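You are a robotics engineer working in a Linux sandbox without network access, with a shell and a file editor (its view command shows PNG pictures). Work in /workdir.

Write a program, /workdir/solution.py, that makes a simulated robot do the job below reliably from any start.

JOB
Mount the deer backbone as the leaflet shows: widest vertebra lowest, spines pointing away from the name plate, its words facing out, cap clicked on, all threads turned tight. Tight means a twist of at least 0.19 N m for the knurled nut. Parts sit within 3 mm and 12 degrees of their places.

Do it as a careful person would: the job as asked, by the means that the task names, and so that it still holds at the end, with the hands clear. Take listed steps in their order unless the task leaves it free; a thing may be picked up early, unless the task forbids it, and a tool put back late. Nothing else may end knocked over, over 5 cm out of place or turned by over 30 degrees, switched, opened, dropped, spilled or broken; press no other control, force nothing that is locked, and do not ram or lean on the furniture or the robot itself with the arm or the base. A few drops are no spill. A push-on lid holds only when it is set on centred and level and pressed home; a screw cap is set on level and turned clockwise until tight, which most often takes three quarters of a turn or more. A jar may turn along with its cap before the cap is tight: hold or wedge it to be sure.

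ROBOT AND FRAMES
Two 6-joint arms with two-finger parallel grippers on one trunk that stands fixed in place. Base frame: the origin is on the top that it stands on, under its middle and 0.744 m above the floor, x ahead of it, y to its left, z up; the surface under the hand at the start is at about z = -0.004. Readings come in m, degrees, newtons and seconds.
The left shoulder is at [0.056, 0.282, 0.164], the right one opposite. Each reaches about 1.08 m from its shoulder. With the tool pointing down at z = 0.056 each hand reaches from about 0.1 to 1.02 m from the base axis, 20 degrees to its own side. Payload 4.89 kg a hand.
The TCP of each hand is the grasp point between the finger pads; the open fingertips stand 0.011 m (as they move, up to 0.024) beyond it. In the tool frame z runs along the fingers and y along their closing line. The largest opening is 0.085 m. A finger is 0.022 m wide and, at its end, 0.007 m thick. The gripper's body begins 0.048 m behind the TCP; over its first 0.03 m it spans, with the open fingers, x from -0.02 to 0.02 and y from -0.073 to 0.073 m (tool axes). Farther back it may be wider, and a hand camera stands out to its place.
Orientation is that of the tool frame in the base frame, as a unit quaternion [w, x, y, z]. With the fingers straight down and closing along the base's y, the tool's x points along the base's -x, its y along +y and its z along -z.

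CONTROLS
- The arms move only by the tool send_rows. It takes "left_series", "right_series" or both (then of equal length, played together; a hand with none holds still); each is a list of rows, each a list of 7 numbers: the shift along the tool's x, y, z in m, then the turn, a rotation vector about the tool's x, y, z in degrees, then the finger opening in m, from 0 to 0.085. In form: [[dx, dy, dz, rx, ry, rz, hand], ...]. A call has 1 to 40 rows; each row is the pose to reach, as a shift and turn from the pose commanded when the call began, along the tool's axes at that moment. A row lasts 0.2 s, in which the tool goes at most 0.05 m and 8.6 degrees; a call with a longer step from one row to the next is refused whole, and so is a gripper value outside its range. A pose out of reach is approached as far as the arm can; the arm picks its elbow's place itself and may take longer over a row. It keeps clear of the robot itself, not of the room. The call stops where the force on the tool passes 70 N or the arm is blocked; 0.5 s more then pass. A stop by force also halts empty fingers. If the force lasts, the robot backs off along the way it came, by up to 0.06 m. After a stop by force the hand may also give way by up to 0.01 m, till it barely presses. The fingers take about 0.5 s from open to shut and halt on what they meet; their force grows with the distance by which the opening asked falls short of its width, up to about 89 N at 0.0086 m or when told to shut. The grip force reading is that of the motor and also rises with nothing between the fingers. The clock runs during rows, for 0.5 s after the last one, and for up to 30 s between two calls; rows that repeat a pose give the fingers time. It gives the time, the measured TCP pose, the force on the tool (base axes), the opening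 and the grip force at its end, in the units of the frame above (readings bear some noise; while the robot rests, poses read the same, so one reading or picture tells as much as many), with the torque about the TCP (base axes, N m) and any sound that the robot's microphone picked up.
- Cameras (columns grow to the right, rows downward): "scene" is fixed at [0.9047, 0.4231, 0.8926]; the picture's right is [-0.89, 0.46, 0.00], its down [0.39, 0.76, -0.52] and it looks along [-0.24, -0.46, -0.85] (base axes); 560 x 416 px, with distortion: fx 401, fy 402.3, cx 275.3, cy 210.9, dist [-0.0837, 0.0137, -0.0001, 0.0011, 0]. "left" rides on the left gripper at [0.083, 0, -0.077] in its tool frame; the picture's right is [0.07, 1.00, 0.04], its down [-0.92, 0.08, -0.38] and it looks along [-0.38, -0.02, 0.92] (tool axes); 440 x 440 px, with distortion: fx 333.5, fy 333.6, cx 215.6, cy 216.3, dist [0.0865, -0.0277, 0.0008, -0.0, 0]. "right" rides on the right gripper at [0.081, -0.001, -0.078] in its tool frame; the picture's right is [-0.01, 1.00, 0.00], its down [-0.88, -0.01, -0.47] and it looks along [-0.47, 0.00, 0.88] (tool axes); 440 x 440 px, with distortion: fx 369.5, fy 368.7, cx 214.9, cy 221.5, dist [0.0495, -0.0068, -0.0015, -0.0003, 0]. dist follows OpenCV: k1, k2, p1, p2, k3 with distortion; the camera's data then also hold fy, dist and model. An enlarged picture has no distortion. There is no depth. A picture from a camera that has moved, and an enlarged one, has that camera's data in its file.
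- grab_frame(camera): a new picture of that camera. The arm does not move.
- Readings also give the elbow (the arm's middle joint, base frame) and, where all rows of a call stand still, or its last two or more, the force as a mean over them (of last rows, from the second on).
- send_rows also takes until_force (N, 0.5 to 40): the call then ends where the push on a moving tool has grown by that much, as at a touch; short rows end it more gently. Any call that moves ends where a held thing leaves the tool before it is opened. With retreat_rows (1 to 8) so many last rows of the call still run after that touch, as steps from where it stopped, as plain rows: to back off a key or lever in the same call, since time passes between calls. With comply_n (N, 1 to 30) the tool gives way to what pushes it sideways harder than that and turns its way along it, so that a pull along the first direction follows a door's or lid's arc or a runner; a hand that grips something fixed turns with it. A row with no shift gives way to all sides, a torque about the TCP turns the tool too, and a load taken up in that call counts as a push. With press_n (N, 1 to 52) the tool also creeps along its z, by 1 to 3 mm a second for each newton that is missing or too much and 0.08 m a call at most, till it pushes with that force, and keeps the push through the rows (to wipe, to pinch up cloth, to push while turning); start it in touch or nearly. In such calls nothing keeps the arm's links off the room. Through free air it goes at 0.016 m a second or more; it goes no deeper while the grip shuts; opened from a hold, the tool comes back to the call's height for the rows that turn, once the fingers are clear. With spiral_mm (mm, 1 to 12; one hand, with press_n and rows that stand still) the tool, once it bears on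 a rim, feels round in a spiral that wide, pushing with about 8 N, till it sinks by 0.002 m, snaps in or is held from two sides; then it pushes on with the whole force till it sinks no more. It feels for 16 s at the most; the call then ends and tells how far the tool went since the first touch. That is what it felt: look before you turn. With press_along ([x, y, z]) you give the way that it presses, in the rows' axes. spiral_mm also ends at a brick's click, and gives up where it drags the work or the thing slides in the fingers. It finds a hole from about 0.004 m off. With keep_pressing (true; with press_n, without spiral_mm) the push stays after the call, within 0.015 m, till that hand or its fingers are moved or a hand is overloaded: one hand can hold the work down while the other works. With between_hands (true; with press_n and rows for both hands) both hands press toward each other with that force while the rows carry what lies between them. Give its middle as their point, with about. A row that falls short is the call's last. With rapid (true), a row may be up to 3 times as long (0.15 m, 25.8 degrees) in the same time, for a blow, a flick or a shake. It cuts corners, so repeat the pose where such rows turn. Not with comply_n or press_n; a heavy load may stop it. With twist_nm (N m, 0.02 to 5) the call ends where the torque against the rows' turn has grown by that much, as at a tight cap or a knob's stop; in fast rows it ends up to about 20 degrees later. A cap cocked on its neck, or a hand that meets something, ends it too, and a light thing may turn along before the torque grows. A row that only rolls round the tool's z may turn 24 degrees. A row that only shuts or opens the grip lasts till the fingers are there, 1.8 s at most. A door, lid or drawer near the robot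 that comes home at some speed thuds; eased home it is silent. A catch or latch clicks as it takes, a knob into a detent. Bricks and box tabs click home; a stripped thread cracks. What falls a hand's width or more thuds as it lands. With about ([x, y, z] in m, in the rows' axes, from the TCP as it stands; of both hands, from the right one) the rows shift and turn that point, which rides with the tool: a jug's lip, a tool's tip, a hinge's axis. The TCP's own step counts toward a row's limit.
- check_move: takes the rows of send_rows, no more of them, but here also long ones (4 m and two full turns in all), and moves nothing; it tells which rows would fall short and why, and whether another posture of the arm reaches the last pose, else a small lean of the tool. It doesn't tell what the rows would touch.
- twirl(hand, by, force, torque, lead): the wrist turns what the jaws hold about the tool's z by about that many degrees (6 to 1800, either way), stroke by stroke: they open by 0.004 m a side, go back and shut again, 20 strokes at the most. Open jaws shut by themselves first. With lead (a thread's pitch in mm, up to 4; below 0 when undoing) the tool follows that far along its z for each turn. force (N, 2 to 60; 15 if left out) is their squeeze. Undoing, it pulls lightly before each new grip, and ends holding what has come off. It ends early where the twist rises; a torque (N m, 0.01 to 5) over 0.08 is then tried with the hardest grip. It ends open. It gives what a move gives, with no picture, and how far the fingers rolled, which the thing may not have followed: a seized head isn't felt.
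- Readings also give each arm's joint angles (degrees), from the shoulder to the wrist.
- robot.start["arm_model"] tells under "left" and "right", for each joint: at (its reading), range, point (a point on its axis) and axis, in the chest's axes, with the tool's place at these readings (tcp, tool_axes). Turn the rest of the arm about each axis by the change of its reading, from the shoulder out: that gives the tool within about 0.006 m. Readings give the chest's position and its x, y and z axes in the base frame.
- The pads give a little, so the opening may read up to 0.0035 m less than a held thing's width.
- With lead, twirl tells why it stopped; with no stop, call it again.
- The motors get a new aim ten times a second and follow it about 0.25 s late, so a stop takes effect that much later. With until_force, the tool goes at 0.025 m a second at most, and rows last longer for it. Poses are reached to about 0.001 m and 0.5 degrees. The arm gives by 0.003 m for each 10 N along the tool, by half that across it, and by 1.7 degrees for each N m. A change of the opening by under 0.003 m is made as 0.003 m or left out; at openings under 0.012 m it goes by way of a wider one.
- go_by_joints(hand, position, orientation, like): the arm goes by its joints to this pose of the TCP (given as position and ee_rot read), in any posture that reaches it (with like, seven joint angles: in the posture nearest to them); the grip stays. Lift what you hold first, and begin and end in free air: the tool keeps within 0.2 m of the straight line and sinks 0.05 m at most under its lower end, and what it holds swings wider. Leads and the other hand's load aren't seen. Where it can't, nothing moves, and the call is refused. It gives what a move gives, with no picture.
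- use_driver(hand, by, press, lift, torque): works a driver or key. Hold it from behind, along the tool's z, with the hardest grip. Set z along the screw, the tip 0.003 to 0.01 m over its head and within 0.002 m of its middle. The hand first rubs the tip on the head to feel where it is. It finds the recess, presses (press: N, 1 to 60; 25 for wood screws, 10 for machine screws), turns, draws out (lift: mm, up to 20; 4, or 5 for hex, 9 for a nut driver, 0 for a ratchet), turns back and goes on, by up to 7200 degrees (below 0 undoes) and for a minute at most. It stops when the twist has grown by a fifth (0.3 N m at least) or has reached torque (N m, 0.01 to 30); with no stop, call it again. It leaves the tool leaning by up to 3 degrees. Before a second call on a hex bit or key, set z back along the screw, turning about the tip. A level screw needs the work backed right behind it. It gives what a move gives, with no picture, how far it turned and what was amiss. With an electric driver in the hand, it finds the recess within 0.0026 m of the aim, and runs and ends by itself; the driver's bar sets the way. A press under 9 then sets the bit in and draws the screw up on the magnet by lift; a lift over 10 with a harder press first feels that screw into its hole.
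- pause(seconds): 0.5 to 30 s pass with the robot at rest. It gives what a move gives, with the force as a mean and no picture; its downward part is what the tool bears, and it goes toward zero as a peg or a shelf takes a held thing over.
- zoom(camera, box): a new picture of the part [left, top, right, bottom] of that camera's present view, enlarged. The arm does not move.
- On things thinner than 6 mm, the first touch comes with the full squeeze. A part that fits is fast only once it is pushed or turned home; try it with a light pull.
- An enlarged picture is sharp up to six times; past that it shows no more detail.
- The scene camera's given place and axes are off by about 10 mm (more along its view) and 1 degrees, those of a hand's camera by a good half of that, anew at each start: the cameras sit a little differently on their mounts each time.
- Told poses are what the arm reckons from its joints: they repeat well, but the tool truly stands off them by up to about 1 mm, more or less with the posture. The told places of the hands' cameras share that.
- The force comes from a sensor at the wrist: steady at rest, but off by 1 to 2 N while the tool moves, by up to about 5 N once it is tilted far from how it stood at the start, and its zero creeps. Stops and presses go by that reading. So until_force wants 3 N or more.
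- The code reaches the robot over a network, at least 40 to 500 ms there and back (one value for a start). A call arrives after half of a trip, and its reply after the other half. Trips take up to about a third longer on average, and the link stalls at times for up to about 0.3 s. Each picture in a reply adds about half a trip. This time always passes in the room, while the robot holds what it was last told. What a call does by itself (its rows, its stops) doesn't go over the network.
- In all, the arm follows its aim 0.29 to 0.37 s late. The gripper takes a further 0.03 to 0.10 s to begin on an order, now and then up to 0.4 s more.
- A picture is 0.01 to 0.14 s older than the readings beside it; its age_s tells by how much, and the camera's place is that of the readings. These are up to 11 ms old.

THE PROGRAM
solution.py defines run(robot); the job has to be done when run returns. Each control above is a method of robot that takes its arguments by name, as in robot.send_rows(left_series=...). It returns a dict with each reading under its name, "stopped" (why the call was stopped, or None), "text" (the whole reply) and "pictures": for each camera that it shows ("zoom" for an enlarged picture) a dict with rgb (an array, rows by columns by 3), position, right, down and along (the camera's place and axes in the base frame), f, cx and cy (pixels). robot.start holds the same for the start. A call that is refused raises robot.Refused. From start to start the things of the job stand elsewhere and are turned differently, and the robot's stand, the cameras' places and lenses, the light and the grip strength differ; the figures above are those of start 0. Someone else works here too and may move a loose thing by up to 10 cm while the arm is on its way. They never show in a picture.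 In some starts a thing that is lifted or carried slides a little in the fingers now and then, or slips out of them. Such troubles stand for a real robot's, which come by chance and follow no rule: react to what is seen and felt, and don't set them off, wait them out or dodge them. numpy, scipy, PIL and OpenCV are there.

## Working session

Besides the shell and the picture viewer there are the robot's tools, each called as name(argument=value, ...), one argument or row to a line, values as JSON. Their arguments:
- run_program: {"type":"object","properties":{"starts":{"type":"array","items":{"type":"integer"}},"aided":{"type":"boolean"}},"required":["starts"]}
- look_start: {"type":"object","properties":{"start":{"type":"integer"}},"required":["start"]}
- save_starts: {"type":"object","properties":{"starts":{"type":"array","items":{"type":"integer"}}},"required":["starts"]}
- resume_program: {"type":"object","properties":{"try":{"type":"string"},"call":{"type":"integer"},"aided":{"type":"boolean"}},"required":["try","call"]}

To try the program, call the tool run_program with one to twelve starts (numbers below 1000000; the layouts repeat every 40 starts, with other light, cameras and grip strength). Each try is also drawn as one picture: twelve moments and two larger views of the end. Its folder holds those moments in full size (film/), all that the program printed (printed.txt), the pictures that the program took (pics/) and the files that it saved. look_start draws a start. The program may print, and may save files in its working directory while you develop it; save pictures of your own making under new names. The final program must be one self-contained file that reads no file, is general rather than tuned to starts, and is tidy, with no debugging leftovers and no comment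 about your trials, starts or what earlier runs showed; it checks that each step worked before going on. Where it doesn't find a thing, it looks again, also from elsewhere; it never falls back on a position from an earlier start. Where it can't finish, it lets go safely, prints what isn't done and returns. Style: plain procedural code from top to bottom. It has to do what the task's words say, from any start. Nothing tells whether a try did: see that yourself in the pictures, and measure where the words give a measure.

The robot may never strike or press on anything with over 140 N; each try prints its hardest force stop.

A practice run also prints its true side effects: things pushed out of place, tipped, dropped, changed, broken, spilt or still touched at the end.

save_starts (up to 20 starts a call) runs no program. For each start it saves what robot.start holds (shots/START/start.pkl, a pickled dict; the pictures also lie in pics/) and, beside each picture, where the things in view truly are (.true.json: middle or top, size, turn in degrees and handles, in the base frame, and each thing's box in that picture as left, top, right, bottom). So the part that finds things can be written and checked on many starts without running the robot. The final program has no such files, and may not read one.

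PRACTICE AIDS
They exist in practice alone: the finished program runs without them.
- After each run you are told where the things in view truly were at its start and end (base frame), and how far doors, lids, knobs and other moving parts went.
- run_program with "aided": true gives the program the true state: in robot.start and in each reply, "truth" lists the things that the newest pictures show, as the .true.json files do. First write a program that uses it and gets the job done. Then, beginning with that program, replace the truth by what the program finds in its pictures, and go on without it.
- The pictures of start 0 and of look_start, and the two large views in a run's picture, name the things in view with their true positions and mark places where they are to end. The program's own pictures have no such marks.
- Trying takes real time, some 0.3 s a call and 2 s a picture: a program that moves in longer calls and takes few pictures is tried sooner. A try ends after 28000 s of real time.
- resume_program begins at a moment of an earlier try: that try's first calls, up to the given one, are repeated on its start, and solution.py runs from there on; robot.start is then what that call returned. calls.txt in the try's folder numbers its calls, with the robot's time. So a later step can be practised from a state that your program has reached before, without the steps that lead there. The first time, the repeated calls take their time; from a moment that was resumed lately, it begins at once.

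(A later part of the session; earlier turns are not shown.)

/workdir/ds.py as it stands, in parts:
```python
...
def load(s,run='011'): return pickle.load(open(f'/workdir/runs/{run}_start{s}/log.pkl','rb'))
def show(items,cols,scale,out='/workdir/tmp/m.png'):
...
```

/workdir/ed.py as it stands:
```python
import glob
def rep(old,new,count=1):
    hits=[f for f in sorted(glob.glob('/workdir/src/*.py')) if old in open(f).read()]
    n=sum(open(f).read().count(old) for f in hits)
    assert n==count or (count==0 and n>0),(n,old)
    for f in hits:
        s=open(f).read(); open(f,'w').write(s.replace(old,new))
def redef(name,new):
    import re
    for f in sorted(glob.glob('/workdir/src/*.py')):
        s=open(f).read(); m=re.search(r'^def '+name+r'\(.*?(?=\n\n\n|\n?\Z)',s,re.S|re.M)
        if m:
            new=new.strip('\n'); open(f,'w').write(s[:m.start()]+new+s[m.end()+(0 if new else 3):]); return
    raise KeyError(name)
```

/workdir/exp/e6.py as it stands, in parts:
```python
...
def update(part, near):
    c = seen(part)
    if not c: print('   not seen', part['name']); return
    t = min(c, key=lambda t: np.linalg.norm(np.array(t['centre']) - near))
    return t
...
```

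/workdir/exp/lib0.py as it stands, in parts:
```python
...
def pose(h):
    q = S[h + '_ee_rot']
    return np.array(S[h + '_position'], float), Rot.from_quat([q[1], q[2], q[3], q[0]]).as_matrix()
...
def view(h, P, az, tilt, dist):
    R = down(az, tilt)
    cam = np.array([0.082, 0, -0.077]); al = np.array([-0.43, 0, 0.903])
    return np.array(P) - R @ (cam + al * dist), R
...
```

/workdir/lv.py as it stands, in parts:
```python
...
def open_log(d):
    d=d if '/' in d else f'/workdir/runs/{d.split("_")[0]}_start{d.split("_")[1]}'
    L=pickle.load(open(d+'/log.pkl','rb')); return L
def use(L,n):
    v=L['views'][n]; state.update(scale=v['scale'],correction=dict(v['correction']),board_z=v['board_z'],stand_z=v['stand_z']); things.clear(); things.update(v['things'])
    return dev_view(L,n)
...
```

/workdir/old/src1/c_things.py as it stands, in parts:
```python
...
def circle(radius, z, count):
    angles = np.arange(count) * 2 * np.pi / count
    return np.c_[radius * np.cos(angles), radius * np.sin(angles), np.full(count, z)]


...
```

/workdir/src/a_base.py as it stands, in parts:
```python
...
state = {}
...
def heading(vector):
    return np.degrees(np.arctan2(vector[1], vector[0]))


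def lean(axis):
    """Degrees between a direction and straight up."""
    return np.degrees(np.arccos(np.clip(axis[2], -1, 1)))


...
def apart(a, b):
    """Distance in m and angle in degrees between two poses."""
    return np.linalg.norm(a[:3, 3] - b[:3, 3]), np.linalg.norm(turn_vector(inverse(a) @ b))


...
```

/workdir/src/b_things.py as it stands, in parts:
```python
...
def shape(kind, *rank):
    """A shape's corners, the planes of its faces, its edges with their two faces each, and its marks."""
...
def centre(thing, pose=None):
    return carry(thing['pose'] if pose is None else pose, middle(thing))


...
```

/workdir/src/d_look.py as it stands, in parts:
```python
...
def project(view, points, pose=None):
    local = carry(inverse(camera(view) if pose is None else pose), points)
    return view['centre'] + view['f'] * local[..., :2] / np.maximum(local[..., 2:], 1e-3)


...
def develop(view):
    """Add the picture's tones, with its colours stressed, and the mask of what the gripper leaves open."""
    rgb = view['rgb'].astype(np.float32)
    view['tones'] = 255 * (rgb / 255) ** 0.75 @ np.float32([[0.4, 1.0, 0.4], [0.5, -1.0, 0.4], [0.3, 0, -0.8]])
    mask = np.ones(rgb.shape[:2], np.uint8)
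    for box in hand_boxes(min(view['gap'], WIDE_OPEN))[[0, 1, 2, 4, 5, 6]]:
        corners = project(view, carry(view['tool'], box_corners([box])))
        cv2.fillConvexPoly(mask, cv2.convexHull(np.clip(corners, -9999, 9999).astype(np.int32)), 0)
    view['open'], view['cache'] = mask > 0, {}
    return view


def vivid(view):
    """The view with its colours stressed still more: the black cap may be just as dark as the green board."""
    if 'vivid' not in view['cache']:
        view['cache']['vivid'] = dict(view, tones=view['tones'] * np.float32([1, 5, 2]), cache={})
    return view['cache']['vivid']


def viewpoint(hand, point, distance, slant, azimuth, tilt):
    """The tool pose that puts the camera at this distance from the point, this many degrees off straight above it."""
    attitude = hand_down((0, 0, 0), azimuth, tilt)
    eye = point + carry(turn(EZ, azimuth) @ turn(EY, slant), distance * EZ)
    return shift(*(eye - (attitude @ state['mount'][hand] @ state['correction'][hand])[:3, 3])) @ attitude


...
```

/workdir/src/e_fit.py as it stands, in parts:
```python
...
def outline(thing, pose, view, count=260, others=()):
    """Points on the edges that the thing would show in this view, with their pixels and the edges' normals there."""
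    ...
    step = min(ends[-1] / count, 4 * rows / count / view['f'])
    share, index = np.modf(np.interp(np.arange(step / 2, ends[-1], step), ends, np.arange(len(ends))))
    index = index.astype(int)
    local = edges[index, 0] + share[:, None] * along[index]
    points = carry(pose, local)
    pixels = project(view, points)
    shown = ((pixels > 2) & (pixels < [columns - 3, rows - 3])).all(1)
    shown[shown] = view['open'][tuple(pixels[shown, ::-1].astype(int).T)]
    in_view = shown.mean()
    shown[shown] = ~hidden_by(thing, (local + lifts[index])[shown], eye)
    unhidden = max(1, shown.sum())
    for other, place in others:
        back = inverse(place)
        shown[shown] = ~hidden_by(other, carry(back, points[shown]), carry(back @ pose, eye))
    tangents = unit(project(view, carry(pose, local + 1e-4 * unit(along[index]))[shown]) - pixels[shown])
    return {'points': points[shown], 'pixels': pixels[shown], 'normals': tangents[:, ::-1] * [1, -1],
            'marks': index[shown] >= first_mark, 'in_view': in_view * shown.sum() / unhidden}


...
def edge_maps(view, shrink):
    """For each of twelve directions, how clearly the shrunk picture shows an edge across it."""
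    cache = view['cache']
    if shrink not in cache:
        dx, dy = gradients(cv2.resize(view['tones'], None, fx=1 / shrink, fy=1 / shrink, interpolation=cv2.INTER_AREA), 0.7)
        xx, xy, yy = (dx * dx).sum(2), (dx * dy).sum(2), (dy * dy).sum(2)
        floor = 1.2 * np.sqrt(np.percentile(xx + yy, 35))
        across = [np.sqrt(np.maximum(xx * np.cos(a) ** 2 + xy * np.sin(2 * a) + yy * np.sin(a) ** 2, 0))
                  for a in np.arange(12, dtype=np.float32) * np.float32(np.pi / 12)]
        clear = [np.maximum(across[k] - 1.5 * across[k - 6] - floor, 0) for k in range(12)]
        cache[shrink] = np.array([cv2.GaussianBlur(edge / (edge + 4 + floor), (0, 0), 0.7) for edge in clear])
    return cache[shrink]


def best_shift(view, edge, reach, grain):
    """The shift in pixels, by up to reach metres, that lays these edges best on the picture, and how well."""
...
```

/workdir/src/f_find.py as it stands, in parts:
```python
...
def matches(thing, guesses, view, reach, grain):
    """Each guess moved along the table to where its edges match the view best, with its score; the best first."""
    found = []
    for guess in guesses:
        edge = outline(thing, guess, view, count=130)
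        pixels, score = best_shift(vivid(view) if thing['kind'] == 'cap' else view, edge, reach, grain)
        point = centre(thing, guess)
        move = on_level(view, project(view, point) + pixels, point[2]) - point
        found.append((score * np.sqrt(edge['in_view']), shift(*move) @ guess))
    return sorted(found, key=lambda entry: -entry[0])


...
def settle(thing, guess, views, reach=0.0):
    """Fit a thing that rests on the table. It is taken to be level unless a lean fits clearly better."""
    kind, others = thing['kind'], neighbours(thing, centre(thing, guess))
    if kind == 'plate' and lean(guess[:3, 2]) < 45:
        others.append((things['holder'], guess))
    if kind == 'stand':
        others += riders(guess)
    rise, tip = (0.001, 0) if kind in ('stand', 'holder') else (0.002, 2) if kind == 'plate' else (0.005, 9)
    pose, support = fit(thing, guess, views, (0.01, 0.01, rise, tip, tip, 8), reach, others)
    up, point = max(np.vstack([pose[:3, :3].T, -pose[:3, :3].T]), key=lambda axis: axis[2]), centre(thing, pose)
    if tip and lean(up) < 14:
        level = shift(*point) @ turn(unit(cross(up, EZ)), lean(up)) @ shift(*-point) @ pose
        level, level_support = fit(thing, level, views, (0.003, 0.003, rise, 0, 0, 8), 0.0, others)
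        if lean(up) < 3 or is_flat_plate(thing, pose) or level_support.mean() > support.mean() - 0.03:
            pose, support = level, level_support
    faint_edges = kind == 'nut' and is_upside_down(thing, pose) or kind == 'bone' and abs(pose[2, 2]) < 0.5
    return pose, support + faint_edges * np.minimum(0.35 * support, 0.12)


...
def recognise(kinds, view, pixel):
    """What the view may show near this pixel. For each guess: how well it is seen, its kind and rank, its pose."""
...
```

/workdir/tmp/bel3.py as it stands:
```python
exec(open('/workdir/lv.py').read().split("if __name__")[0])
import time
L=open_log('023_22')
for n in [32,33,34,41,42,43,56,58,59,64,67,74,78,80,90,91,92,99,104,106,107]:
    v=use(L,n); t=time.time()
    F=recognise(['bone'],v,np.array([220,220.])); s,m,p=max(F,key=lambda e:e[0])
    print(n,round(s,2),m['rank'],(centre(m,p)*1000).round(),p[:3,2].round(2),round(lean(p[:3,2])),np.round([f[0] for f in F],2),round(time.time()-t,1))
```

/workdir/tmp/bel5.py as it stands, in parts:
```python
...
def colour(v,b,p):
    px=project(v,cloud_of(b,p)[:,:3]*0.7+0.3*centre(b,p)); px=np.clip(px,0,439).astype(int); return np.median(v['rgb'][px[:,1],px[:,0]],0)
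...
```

View /workdir/tmp/m.png

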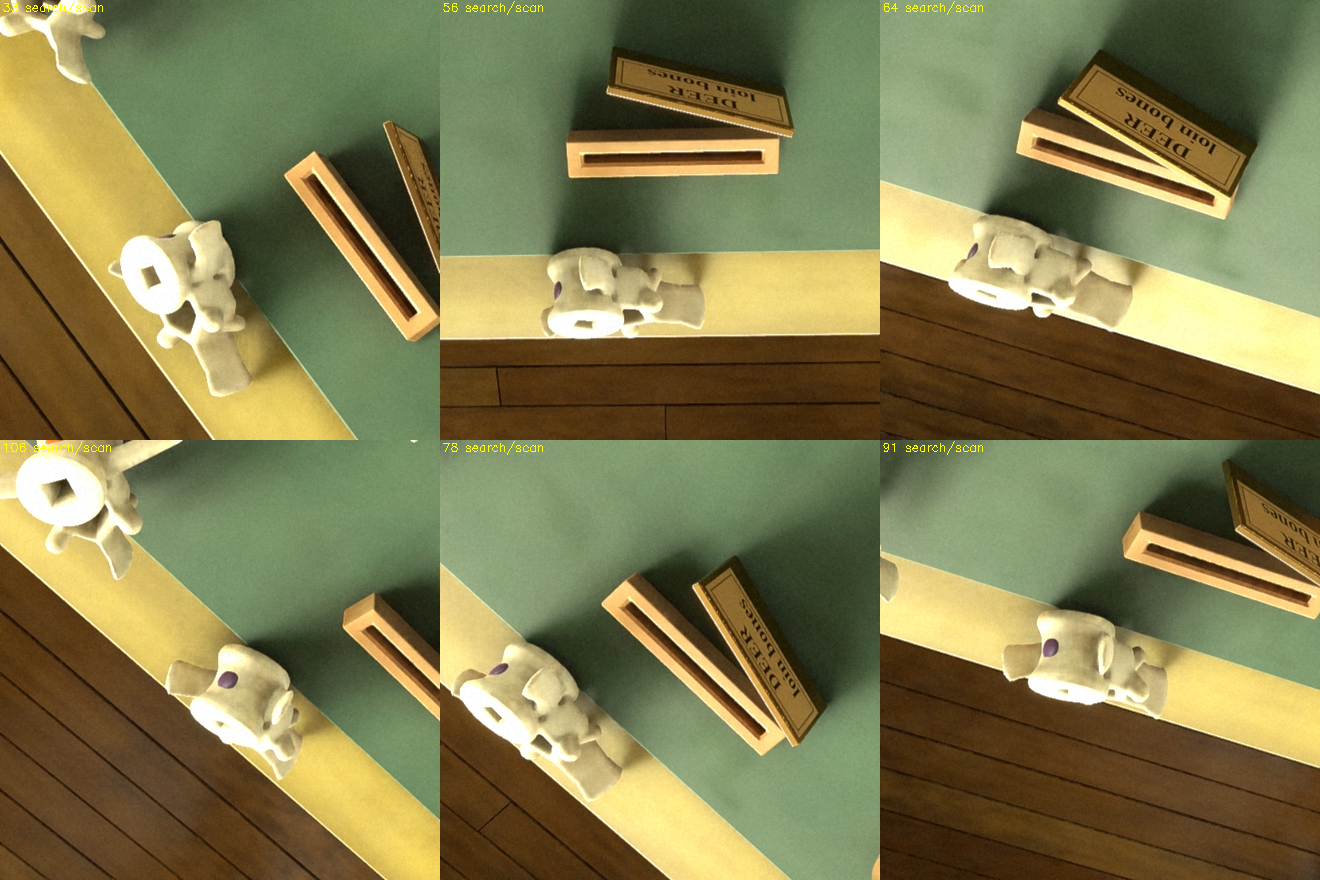

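```bash
cd /workdir && export OMP_NUM_THREADS=1 && cat > tmp/edit.py <<'EOF'
from ed import *
rep('''def viewpoint(hand, point''','''def ivory(view):
    """The view with less heed given to the edges that lie away from anything of a bone's colour."""
    if 'ivory' not in view['cache']:
        red, green, blue = cv2.GaussianBlur(view['rgb'].astype(np.float32), (0, 0), 2).transpose(2, 0, 1)
        mask = ndimage.minimum_filter((red > 90) & (green < 1.08 * red) & (blue > 0.6 * red), 7)
        view['cache']['ivory'] = dict(view, heed=np.float32(0.5) * (1 + ndimage.maximum_filter(mask, 25)), cache={})
    return view['cache']['ivory']


def viewpoint(hand, point''')
rep('''        cache[shrink] = np.array([cv2.GaussianBlur(edge / (edge + 4 + floor), (0, 0), 0.7) for edge in clear])
''','''        heed = cv2.resize(view['heed'], xx.shape[::-1], interpolation=cv2.INTER_AREA) if 'heed' in view else 1
        cache[shrink] = np.array([cv2.GaussianBlur(heed * edge / (edge + 4 + floor), (0, 0), 0.7) for edge in clear])
''')
rep('''    found = []
    for guess in guesses:
        edge = outline(thing, guess, view, count=130)
        pixels, score = best_shift(vivid(view) if thing['kind'] == 'cap' else view, edge, reach, grain)
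''','''    found, tinted = [], vivid(view) if thing['kind'] == 'cap' else ivory(view) if thing['kind'] == 'bone' else view
    for guess in guesses:
        edge = outline(thing, guess, view, count=130)
        pixels, score = best_shift(tinted, edge, reach, grain)
''')
rep("kind == 'bone' and abs(pose[2, 2]) < 0.5","kind == 'bone' and abs(pose[2, 2]) < 0.95")
EOF
PYTHONPATH=. python tmp/edit.py && sed -i 's/heed=np.float32(0.5) \* (1 + ndimage.maximum_filter(mask, 25))/heed=np.float32(0.5 + 0.5 * ndimage.maximum_filter(mask, 25))/' src/d_look.py && head -20 dev.py && python tmp/bel3.py
```

```text
# exec'd by dev scripts: loads the sources and dataset helpers
import sys,glob,time,pickle; sys.path.insert(0,'/workdir')
from ds import load, show
import mock
for _f in sorted(glob.glob('/workdir/src/*.py')): exec(compile(open(_f).read(),_f,'exec'))
np.set_printoptions(precision=2,suppress=True,linewidth=170)
STARTS=(1,3,4,5,7,8,12,13,18)
KIND = {'slate': 'stand', 'loin ': 'bone', 'cork ': 'disc', 'name ': 'plate', 'knurl': 'nut', 'acorn': 'cap'}
def kind_of(t): return KIND.get(t['name'][:5]) or ('leaflet' if 'leaflet' in t['name'] else 'board' if 'board' in t['name'] else None)
def thing_of(t):
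    k=kind_of(t); th=dict(kind=k,name=k)
    if k=='bone': th['rank']=int(round((126.3-1000*t['size'][0]/state['scale'])/14.6))
    return th
def true_pose(t):
    th=thing_of(t); c=np.array(t['centre'])
    if th['kind']=='stand': return upright([c[0],c[1],t['foot_top_z'][0]],t['yaw'])
    if th['kind']=='board': return upright(c,t['yaw'])
    if th['kind']=='leaflet': return upright([c[0],c[1],t['foot_top_z'][0]],t['yaw'])@shift(y=-0.0965)
    if th['kind']=='cap' and t['tilt']>45: return upright(c,t['yaw'])@turn(EX,-90)@shift(*-middle(th))
    return upright(c,t['yaw'])@shift(*-middle(th))
32 0.17 3 [680.   1.  15.] [ 0.86 -0.51  0.03] 88 [0.17] 1.6
33 0.43 5 [680.   6.  16.] [0.53 0.08 0.84] 32 [0.29 0.19 0.21 0.33 0.39 0.39 0.43] 2.3
34 0.44 5 [681.   6.  14.] [0.53 0.09 0.84] 33 [0.27 0.14 0.24 0.33 0.18 0.21 0.44] 2.1
41 0.52 5 [682.   4.  13.] [0.51 0.1  0.86] 31 [0.32 0.18 0.23 0.27 0.34 0.38 0.52] 2.2
42 0.24 3 [669. -12.  25.] [ 0.16 -0.99  0.03] 88 [0.22 0.15 0.21 0.13 0.24 0.21 0.13] 1.9
43 0.53 5 [682.   4.  12.] [0.51 0.1  0.85] 31 [0.27 0.2  0.25 0.32 0.37 0.39 0.53] 2.1
56 0.46 5 [680.   4.  15.] [0.53 0.1  0.84] 33 [0.46 0.22 0.23 0.21 0.28 0.27 0.37] 2.0
58 0.43 5 [681.   4.  13.] [0.53 0.11 0.84] 33 [0.43 0.21 0.22 0.22 0.29 0.36 0.4 ] 2.0
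59 0.44 5 [680.   4.  14.] [0.54 0.1  0.84] 33 [0.43 0.2  0.21 0.2  0.26 0.22 0.44] 2.2
64 0.43 5 [679.   5.  15.] [0.54 0.12 0.84] 33 [0.43 0.22 0.28 0.27 0.33 0.41 0.41] 1.8
67 0.47 5 [681.   4.  13.] [0.54 0.11 0.84] 33 [0.47 0.22 0.24 0.23 0.31 0.44 0.33] 1.9
74 0.41 5 [682.   5.  13.] [0.54 0.09 0.84] 33 [0.41 0.18 0.26 0.29 0.31 0.27 0.23] 1.8
78 0.39 5 [679.   4.  16.] [0.55 0.1  0.83] 34 [0.34 0.25 0.2  0.27 0.29 0.29 0.39] 2.0
80 0.41 5 [678.   4.  16.] [0.54 0.1  0.83] 33 [0.41 0.23 0.23 0.22 0.3  0.28 0.39] 1.9
90 0.25 4 [660.  -4.  31.] [ 0.38 -0.92 -0.13] 98 [0.23 0.16 0.15 0.2  0.24 0.25 0.16] 1.9
91 0.39 4 [684.   6.   9.] [0.54 0.1  0.83] 34 [0.33 0.22 0.18 0.22 0.27 0.39 0.37] 2.1
92 0.6 5 [680.   3.  14.] [0.53 0.11 0.84] 33 [0.54 0.2  0.26 0.24 0.36 0.42 0.6 ] 2.1
99 0.44 5 [680.   4.  14.] [0.54 0.1  0.84] 33 [0.4  0.25 0.22 0.24 0.31 0.28 0.44] 2.0
104 0.4 5 [680.   2.  14.] [0.53 0.09 0.85] 32 [0.4  0.22 0.21 0.25 0.27 0.22 0.35] 2.0
106 0.39 4 [686.   7.   9.] [0.62 0.11 0.78] 39 [0.38 0.19 0.2  0.25 0.24 0.39 0.32] 2.1
107 0.41 5 [685.   7.   9.] [0.62 0.11 0.78] 39 [0.37 0.17 0.16 0.22 0.19 0.31 0.41] 2.0
```

```bash
cd /workdir && export OMP_NUM_THREADS=1 && sed -n 79,95p src/b_things.py && cat > tmp/bel6.py <<'EOF'
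exec(open('/workdir/lv.py').read().split("if __name__")[0])
L=open_log('023_22'); p0=pickle.load(open('/workdir/tmp/bel4.pkl','rb')); b={'kind':'bone','rank':5}; P=[]
for n in [33,56,64,106,78,92]:
    v=use(L,n); s,m,p=max(recognise(['bone'],v,np.array([220,220.])),key=lambda e:e[0]*(e[1]['rank']==5))
    c=project(v,centre(b,p)); x,y=np.clip(c-110,0,220).astype(int)
    im=cv2.resize(v['rgb'][y:y+220,x:x+220],None,fx=2,fy=2,interpolation=cv2.INTER_CUBIC)
    e=outline(b,p,v,400)
    for q in e['pixels']: cv2.circle(im,tuple(((q-[x,y])*2+0.5).astype(int)),1,(255,0,0),-1)
    P.append((f'{n} {s:.2f}',im))
show(P,3,1)
EOF
python tmp/bel6.py
```

```text
def bone_shape(rank):
    height, reach, length = 29.42 - 0.98 * rank, 60.91 - 7.36 * rank, 39.07 + 0.97 * rank
    radius, face, waist, level = 13.51, 12.82, 9.21, height / 2
    body = [lathe((face, 0), (radius, 1.5), (radius, 3), (waist, 8)), lathe((waist, 2), (waist, height - 2)),
            lathe((waist, height - 8), (radius, height - 3), (radius, height - 1.5), (face, height))]
    elbow = post(0.57 * reach + 4.31, -0.43, level - 0.22, 1.77, 4.81)
    corner, fork = post(8.54, 17.43, level + 0.11, 2.87, 7.55), post(0, 25.20, level + 0.92, 2.47, 6.85)
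    half = [np.vstack([post(10, 4.86, level - 0.22, 3.12, 1.43), elbow]),
            np.vstack([elbow, post(reach, -7.81, level + 2.60, 1.45, 5.97)]),
            np.vstack([post(9.53, 8, level + 0.56, 1.87, 7.63), corner]), np.vstack([corner, fork]),
            ball([12.25, 21.05, level + 7.48], [3.94, 3.44, 3.54]), ball([6.53, 24.50, level - 7.31], [2.90, 2.51, 4.12])]
    spine = np.vstack([post(0, 25, level + 0.45, 2.07, 7.25), post(0, length, level + 0.80, 2.22, 7.58)])
    marks = [(rectangle(side, side, z), normal, depth) for side, depth in ((9.84, 0), (6.17, 1.5))
             for z, normal in ((height - depth, EZ), (depth, -EZ))]
    return body + half + [solid * [-1, 1, 1] for solid in half] + [spine], marks
```

View /workdir/tmp/m.png

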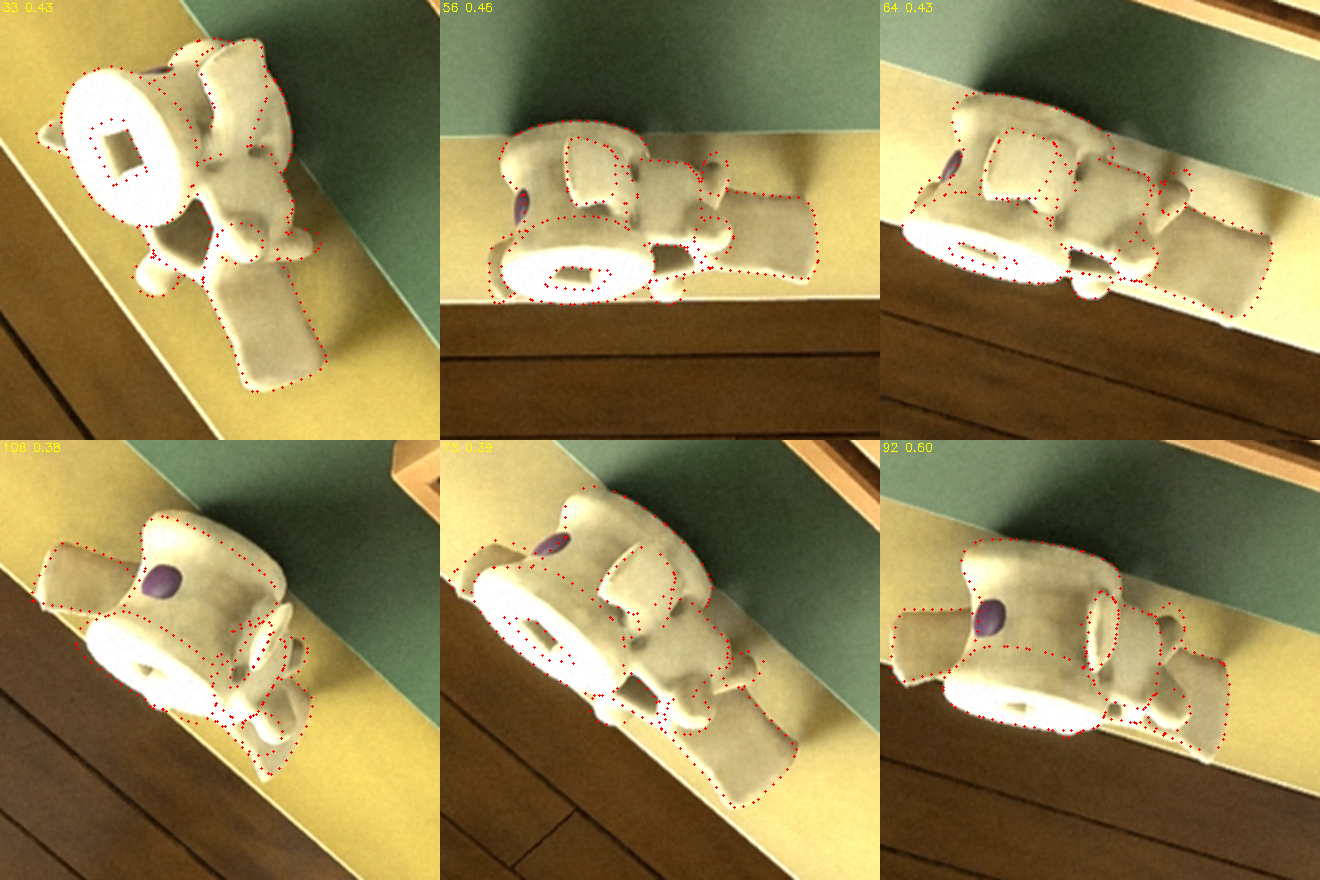

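```bash
cd /workdir && export OMP_NUM_THREADS=1 && cat > tmp/edit.py <<'EOF'
from ed import *
rep('''    in_view = shown.mean()
''','''    in_view = shown.mean()
    shown[shown] = (index[shown] < first_mark) | ~view['glare'][tuple(pixels[shown, ::-1].astype(int).T)]
''')
rep('''    view['open'], view['cache'] = mask > 0, {}
''','''    view.update(open=mask > 0, glare=cv2.erode(view['rgb'].min(2), np.ones((3, 3))) > 243, cache={})
''')
rep('''with its colours stressed, and the mask of what the gripper leaves open."""''','''with its colours stressed, and the masks of what the gripper leaves open and of glare."""''')
EOF
PYTHONPATH=. python tmp/edit.py && python tmp/bel3.py
```

```text
32 0.58 5 [681.   6.  14.] [0.53 0.1  0.84] 33 [0.34 0.28 0.32 0.36 0.37 0.43 0.58] 2.7
33 0.6 5 [680.   6.  16.] [0.53 0.09 0.84] 33 [0.33 0.21 0.29 0.36 0.36 0.45 0.6 ] 2.1
34 0.49 5 [681.   5.  13.] [0.55 0.1  0.83] 34 [0.32 0.24 0.25 0.35 0.36 0.44 0.49] 2.1
41 0.57 5 [682.   4.  13.] [0.51 0.1  0.85] 31 [0.31 0.2  0.24 0.3  0.33 0.39 0.57] 2.2
42 0.28 3 [687. -10.  12.] [0.71 0.13 0.69] 46 [0.25 0.19 0.21 0.21 0.28 0.26 0.16] 2.2
43 0.56 5 [682.   4.  13.] [0.53 0.09 0.84] 33 [0.27 0.21 0.25 0.27 0.34 0.43 0.56] 2.2
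56 0.52 5 [680.   4.  15.] [0.53 0.1  0.84] 33 [0.52 0.22 0.23 0.28 0.38 0.41 0.5 ] 2.0
58 0.53 5 [680.   4.  15.] [0.54 0.1  0.84] 33 [0.48 0.23 0.19 0.25 0.36 0.37 0.53] 2.2
59 0.51 5 [680.   4.  15.] [0.54 0.1  0.84] 33 [0.5  0.21 0.22 0.24 0.37 0.38 0.51] 2.3
64 0.52 5 [680.   4.  14.] [0.54 0.11 0.83] 34 [0.48 0.21 0.27 0.25 0.34 0.37 0.52] 1.9
67 0.47 5 [680.   4.  13.] [0.54 0.11 0.84] 33 [0.47 0.2  0.22 0.33 0.34 0.44 0.47] 2.1
74 0.47 5 [682.   5.  13.] [0.54 0.1  0.84] 33 [0.45 0.2  0.26 0.3  0.28 0.36 0.47] 2.1
78 0.5 5 [679.   4.  16.] [0.54 0.1  0.84] 33 [0.5  0.28 0.22 0.23 0.29 0.39 0.49] 2.1
80 0.5 5 [679.   4.  16.] [0.54 0.11 0.84] 33 [0.5  0.24 0.24 0.25 0.28 0.31 0.37] 2.1
90 0.25 4 [660.  -4.  31.] [ 0.38 -0.92 -0.13] 98 [0.23 0.16 0.15 0.2  0.24 0.25 0.16] 2.3
91 0.56 5 [681.   4.  13.] [0.51 0.12 0.85] 32 [0.36 0.18 0.23 0.26 0.39 0.38 0.56] 2.2
92 0.58 5 [680.   3.  14.] [0.53 0.11 0.84] 33 [0.54 0.2  0.26 0.24 0.36 0.42 0.58] 2.2
99 0.48 5 [681.   4.  14.] [0.54 0.1  0.84] 33 [0.48 0.24 0.19 0.31 0.3  0.37 0.45] 2.1
104 0.4 5 [680.   2.  15.] [0.53 0.09 0.85] 32 [0.4  0.19 0.19 0.26 0.28 0.3  0.35] 2.2
106 0.51 5 [682.   4.  12.] [0.52 0.08 0.85] 32 [0.38 0.19 0.2  0.25 0.24 0.39 0.51] 2.1
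107 0.41 5 [685.   7.   9.] [0.62 0.11 0.78] 39 [0.37 0.17 0.16 0.22 0.19 0.31 0.41] 2.1
```

```bash
cd /workdir && export OMP_NUM_THREADS=1 && ls runs | tr '\n' ' ' && cat > tmp/reg.py <<'EOF'
exec(open('/workdir/lv.py').read().split("if __name__")[0])
for run in sys.argv[1:]:
    L=open_log(run); good={}
    for f in L['fits']:
        if f['by']=='pick_up' and f['thing']['kind']=='bone' and f['support'].min()>0.45: good.setdefault(f['thing']['rank'],[]).append(f['pose'])
    ok=[];bad=[];wrong=[]
    for V in L['views']:
        if 'scan' in V['tag'] or 'look_closely' in V['tag']:
            v=use(L,V['n'])
            if not state['stand_z'] or v['f']<700: continue
            F=recognise(['bone'],v,np.array([220,220.])); s,m,p=max(F,key=lambda e:e[0])
            true=lambda m,p: any(np.linalg.norm(centre(m,p)-centre(m,g))<0.015 and apart(p,g)[1]<15 for g in good.get(m['rank'],[]))
            if true(m,p): ok.append(s); wrong.append(s-max(e[0] for e in F if not true(*e[1:])))
            elif s>0.33: bad.append(f"{V['n']}:{s:.2f} r{m['rank']} l{lean(p[:3,2]):.0f} {(centre(m,p)*1000).round()}")
            v.pop('rgb'); v.pop('tones'); v['cache']={}
    print(run,'true',len(ok),np.sort(ok)[:6].round(2),'margin',np.sort(wrong)[:4].round(2),'other',bad,flush=True)
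EOF
(timeout 560 python tmp/reg.py 023_20 023_21 > tmp/r1.txt 2>&1 &) ; timeout 560 python tmp/reg.py 023_23 023_24; sleep 20; cat tmp/r1.txt
```

```text
001_start0 003_start0 004_start0 005_start0 006_start0 007_start1 007_start12 007_start18 007_start3 007_start5 007_start8 008_start1 008_start14 008_start16 008_start6 008_start8 008_start9 009_start12 010_start12 011_start1 011_start12 011_start13 011_start18 011_start3 011_start4 011_start5 011_start7 011_start8 012_start13 013_start0 014_start12 015_start12 016_start0 016_start13 016_start2 016_start3 016_start4 016_start7 017_start41 017_start45 017_start46 017_start48 017_start49 017_start50 017_start51 017_start52 017_start54 017_start55 017_start56 017_start59 018_start11 018_start14 018_start15 018_start18 018_start19 018_start41 018_start5 018_start50 018_start52 018_start6 018_start8 018_start9 019_start11 019_start14 019_start48 019_start55 019_start7 020_start49 020_start50 020_start84 020_start91 021_start1 021_start10 021_start4 021_start6 022_start2 022_start4 022_start6 022_start9 023_start20 023_start21 023_start22 023_start23 023_start24 023_23 true 12 [0.46 0.46 0.52 0.53 0.54 0.58] margin [0.09 0.1  0.11 0.12] other []
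023_24 true 11 [0.51 0.54 0.56 0.57 0.58 0.59] margin [0.06 0.08 0.08 0.11] other ['52:0.57 r2 l0 [638. -68.  18.]', '186:0.35 r5 l50 [540. 203.  15.]']
023_20 true 14 [0.37 0.42 0.44 0.56 0.57 0.6 ] margin [0.05 0.05 0.06 0.06] other ['183:0.36 r3 l41 [ 610. -123.   27.]']
023_21 true 9 [0.43 0.43 0.46 0.47 0.58 0.67] margin [0.05 0.05 0.05 0.09] other ['35:0.72 r2 l0 [ 468. -218.   21.]', '102:0.51 r3 l0 [ 468. -218.   21.]', '176:0.37 r4 l86 [456.  39.  26.]']
```

```bash
cd /workdir && export OMP_NUM_THREADS=1 && cat runs/023_start21/printed.txt | head -30; grep -n "Trouble\|trouble" runs/023_start21/log.txt | cut -c1-160 | head -20; python lv.py 023_21 35 101-105
```

```text
Trouble: the vertebra 3 is not where it was
Trouble: the name plate is not where it was
Trouble: no hand can take the name plate where it lies
Trouble: the name plate is not where it was
The backbone is mounted.
t 1234.8 calls 650 views 217 cpu 387
```

View /workdir/tmp/m.png

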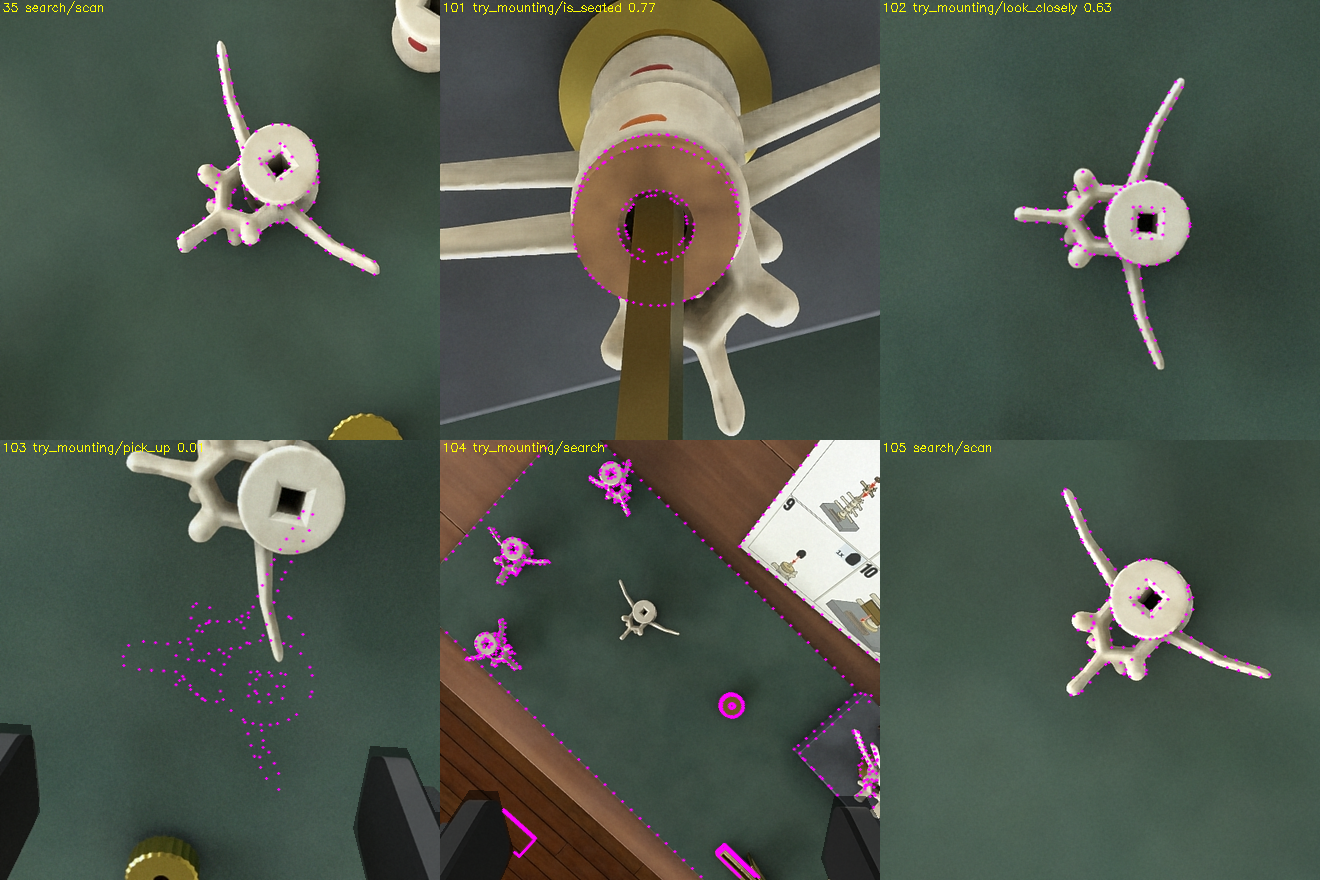

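```bash
cd /workdir && export OMP_NUM_THREADS=1 && grep -n "recognise" runs/023_start21/log.txt | sed -n 20,34p | cut -c1-220; cat > tmp/t.py <<'EOF'
exec(open('/workdir/lv.py').read().split("if __name__")[0])
L=open_log('023_21')
for n in (102,35,105):
    v=use(L,n)
    for s,m,p in recognise(['bone'],v,np.array([220,220.])): print(n,round(s,2),m['rank'],(centre(m,p)*1000).round(1),round(lean(p[:3,2])),round(heading(p[:3,0])))
EOF
python tmp/t.py
```

```text
58:   59.7 c42          = recognise [[0.0926 bone3 <727.2 294.5 37.2 y87.2 l92.2>] [0.0557 disc3 <690.3 277.1 19.5 y-6.4 l27.8>] [0.1097 nut3 <706.2 306.7 21.6 y-90.5 l105.2>] [0.3328 cap3 <679.7 287.3 16.1 y-95.6 l107.2
59:   59.7 c43        recognise [bone disc nut cap ..] view29 [218.1824, 205.2974]
60:   59.7 c43          = recognise [[0.2390 bone3 <634.7 22.7 38.8 y82.4 l89.7>] [0.1825 bone0 <635.4 18.4 38.6 y87.6 l87.6>] [0.1552 bone1 <632.1 16.5 40.4 y66.0 l97.0>] [0.2286 bone2 <635.5 23.4 38.2 y77.4 l91.3>] ..]
61:   59.7 c44        recognise [bone disc nut cap ..] view30 [215.917, 217.2952]
62:   59.7 c44          = recognise [[0.0579 bone3 <475.2 296.7 19.8 y-178.6 l90.0>] [0.1059 disc3 <496.4 268.5 9.9 y3.7 l0.0>] [0.1289 nut3 <508.3 258.6 20.3 y-147.2 l90.0>] [0.8129 cap3 <505.8 269.7 14.0 y-47.3 l90.0>]
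63:   59.7 c45        recognise [bone disc nut cap ..] view31 [218.255, 219.0294]
64:   59.7 c45          = recognise [[0.1498 bone3 <575.5 322.4 28.4 y170.4 l89.8>] [0.0761 disc3 <564.4 316.5 1.7 y-2.4 l0.0>] [0.1973 nut3 <565.1 324.8 17.1 y-90.0 l90.0>] [0.1568 cap3 <552.9 313.1 7.6 y79.5 l90.0>] ..
65:   59.7 c46        recognise [bone disc nut cap ..] view32 [218.4393, 216.1418]
66:   59.7 c46          = recognise [[0.0712 bone3 <360.7 168.1 37.9 y-104.1 l90.5>] [0.1269 disc3 <387.4 117.9 15.1 y91.1 l18.2>] [0.1467 nut3 <402.8 126.4 16.7 y-2.8 l90.0>] [0.2859 cap3 <377.8 133.6 14.4 y86.6 l106.9>
70:   89.0 c49        recognise [bone disc nut cap ..] view34 [220.7634, 222.4904]
71:   89.0 c49          = recognise [[0.2039 bone3 <635.5 12.2 39.6 y90.2 l89.9>] [0.2080 bone0 <638.0 16.3 39.2 y92.5 l90.3>] [0.2737 bone1 <637.7 19.0 38.0 y93.3 l90.8>] [0.2677 bone2 <636.6 14.2 38.4 y92.2 l91.1>] ..]
72:   89.0 c50        recognise [bone disc nut cap ..] view35 [219.9667, 218.0166]
73:   89.0 c50          = recognise [[0.5216 bone3 <453.4 -219.1 8.5 y-84.1 l0.0>] [0.4484 bone0 <453.1 -219.7 3.7 y-85.3 l0.0>] [0.5167 bone1 <453.1 -219.3 5.8 y-85.2 l0.0>] [0.6974 bone2 <453.3 -219.3 6.8 y-84.9 l0.0>]
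74:   89.0 c51        recognise [bone disc nut cap ..] view36 [219.5008, 39.8745]
75:   89.0 c51          = recognise [[0.4593 bone3 <384.2 -236.2 12.9 y118.7 l0.0>] [0.6455 bone0 <383.6 -237.0 8.0 y118.4 l0.0>] [0.5002 bone1 <384.4 -236.0 11.9 y118.6 l0.0>] [0.4740 bone2 <384.4 -236.0 12.8 y118.6 l0.
102 0.51 3 [ 467.5 -218.2   20.8] 0 -85
102 0.31 0 [ 465.1 -218.6   18.4] 4 -85
102 0.29 1 [ 466.  -218.4   17. ] 0 -85
102 0.44 2 [ 466.9 -218.4   19.3] 0 -85
102 0.51 3 [ 467.5 -218.2   20.8] 0 -85
102 0.5 4 [ 467.9 -218.2   21.1] 0 -85
102 0.45 5 [ 468.4 -218.2   21.2] 0 -85
35 0.52 3 [ 468.1 -217.6   21.4] 0 -84
35 0.45 0 [ 466.4 -218.6   18. ] 0 -85
35 0.52 1 [ 466.9 -218.4   18.9] 0 -85
35 0.72 2 [ 467.7 -217.7   21.2] 0 -85
35 0.52 3 [ 468.3 -217.4   22.4] 0 -84
35 0.51 4 [ 468.7 -217.2   23.1] 0 -85
35 0.53 5 [ 469.1 -217.4   22.5] 0 -84
105 0.74 2 [ 471.4 -271.    21.6] 0 -92
105 0.45 0 [ 470.4 -271.    20.7] 0 -92
105 0.53 1 [ 470.8 -271.    21. ] 0 -92
105 0.73 2 [ 471.4 -271.    21.5] 0 -92
105 0.59 3 [ 471.9 -271.1   21.6] 0 -92
105 0.56 4 [ 472.4 -271.    22.2] 0 -92
105 0.54 5 [ 472.8 -271.1   22.1] 0 -92
```

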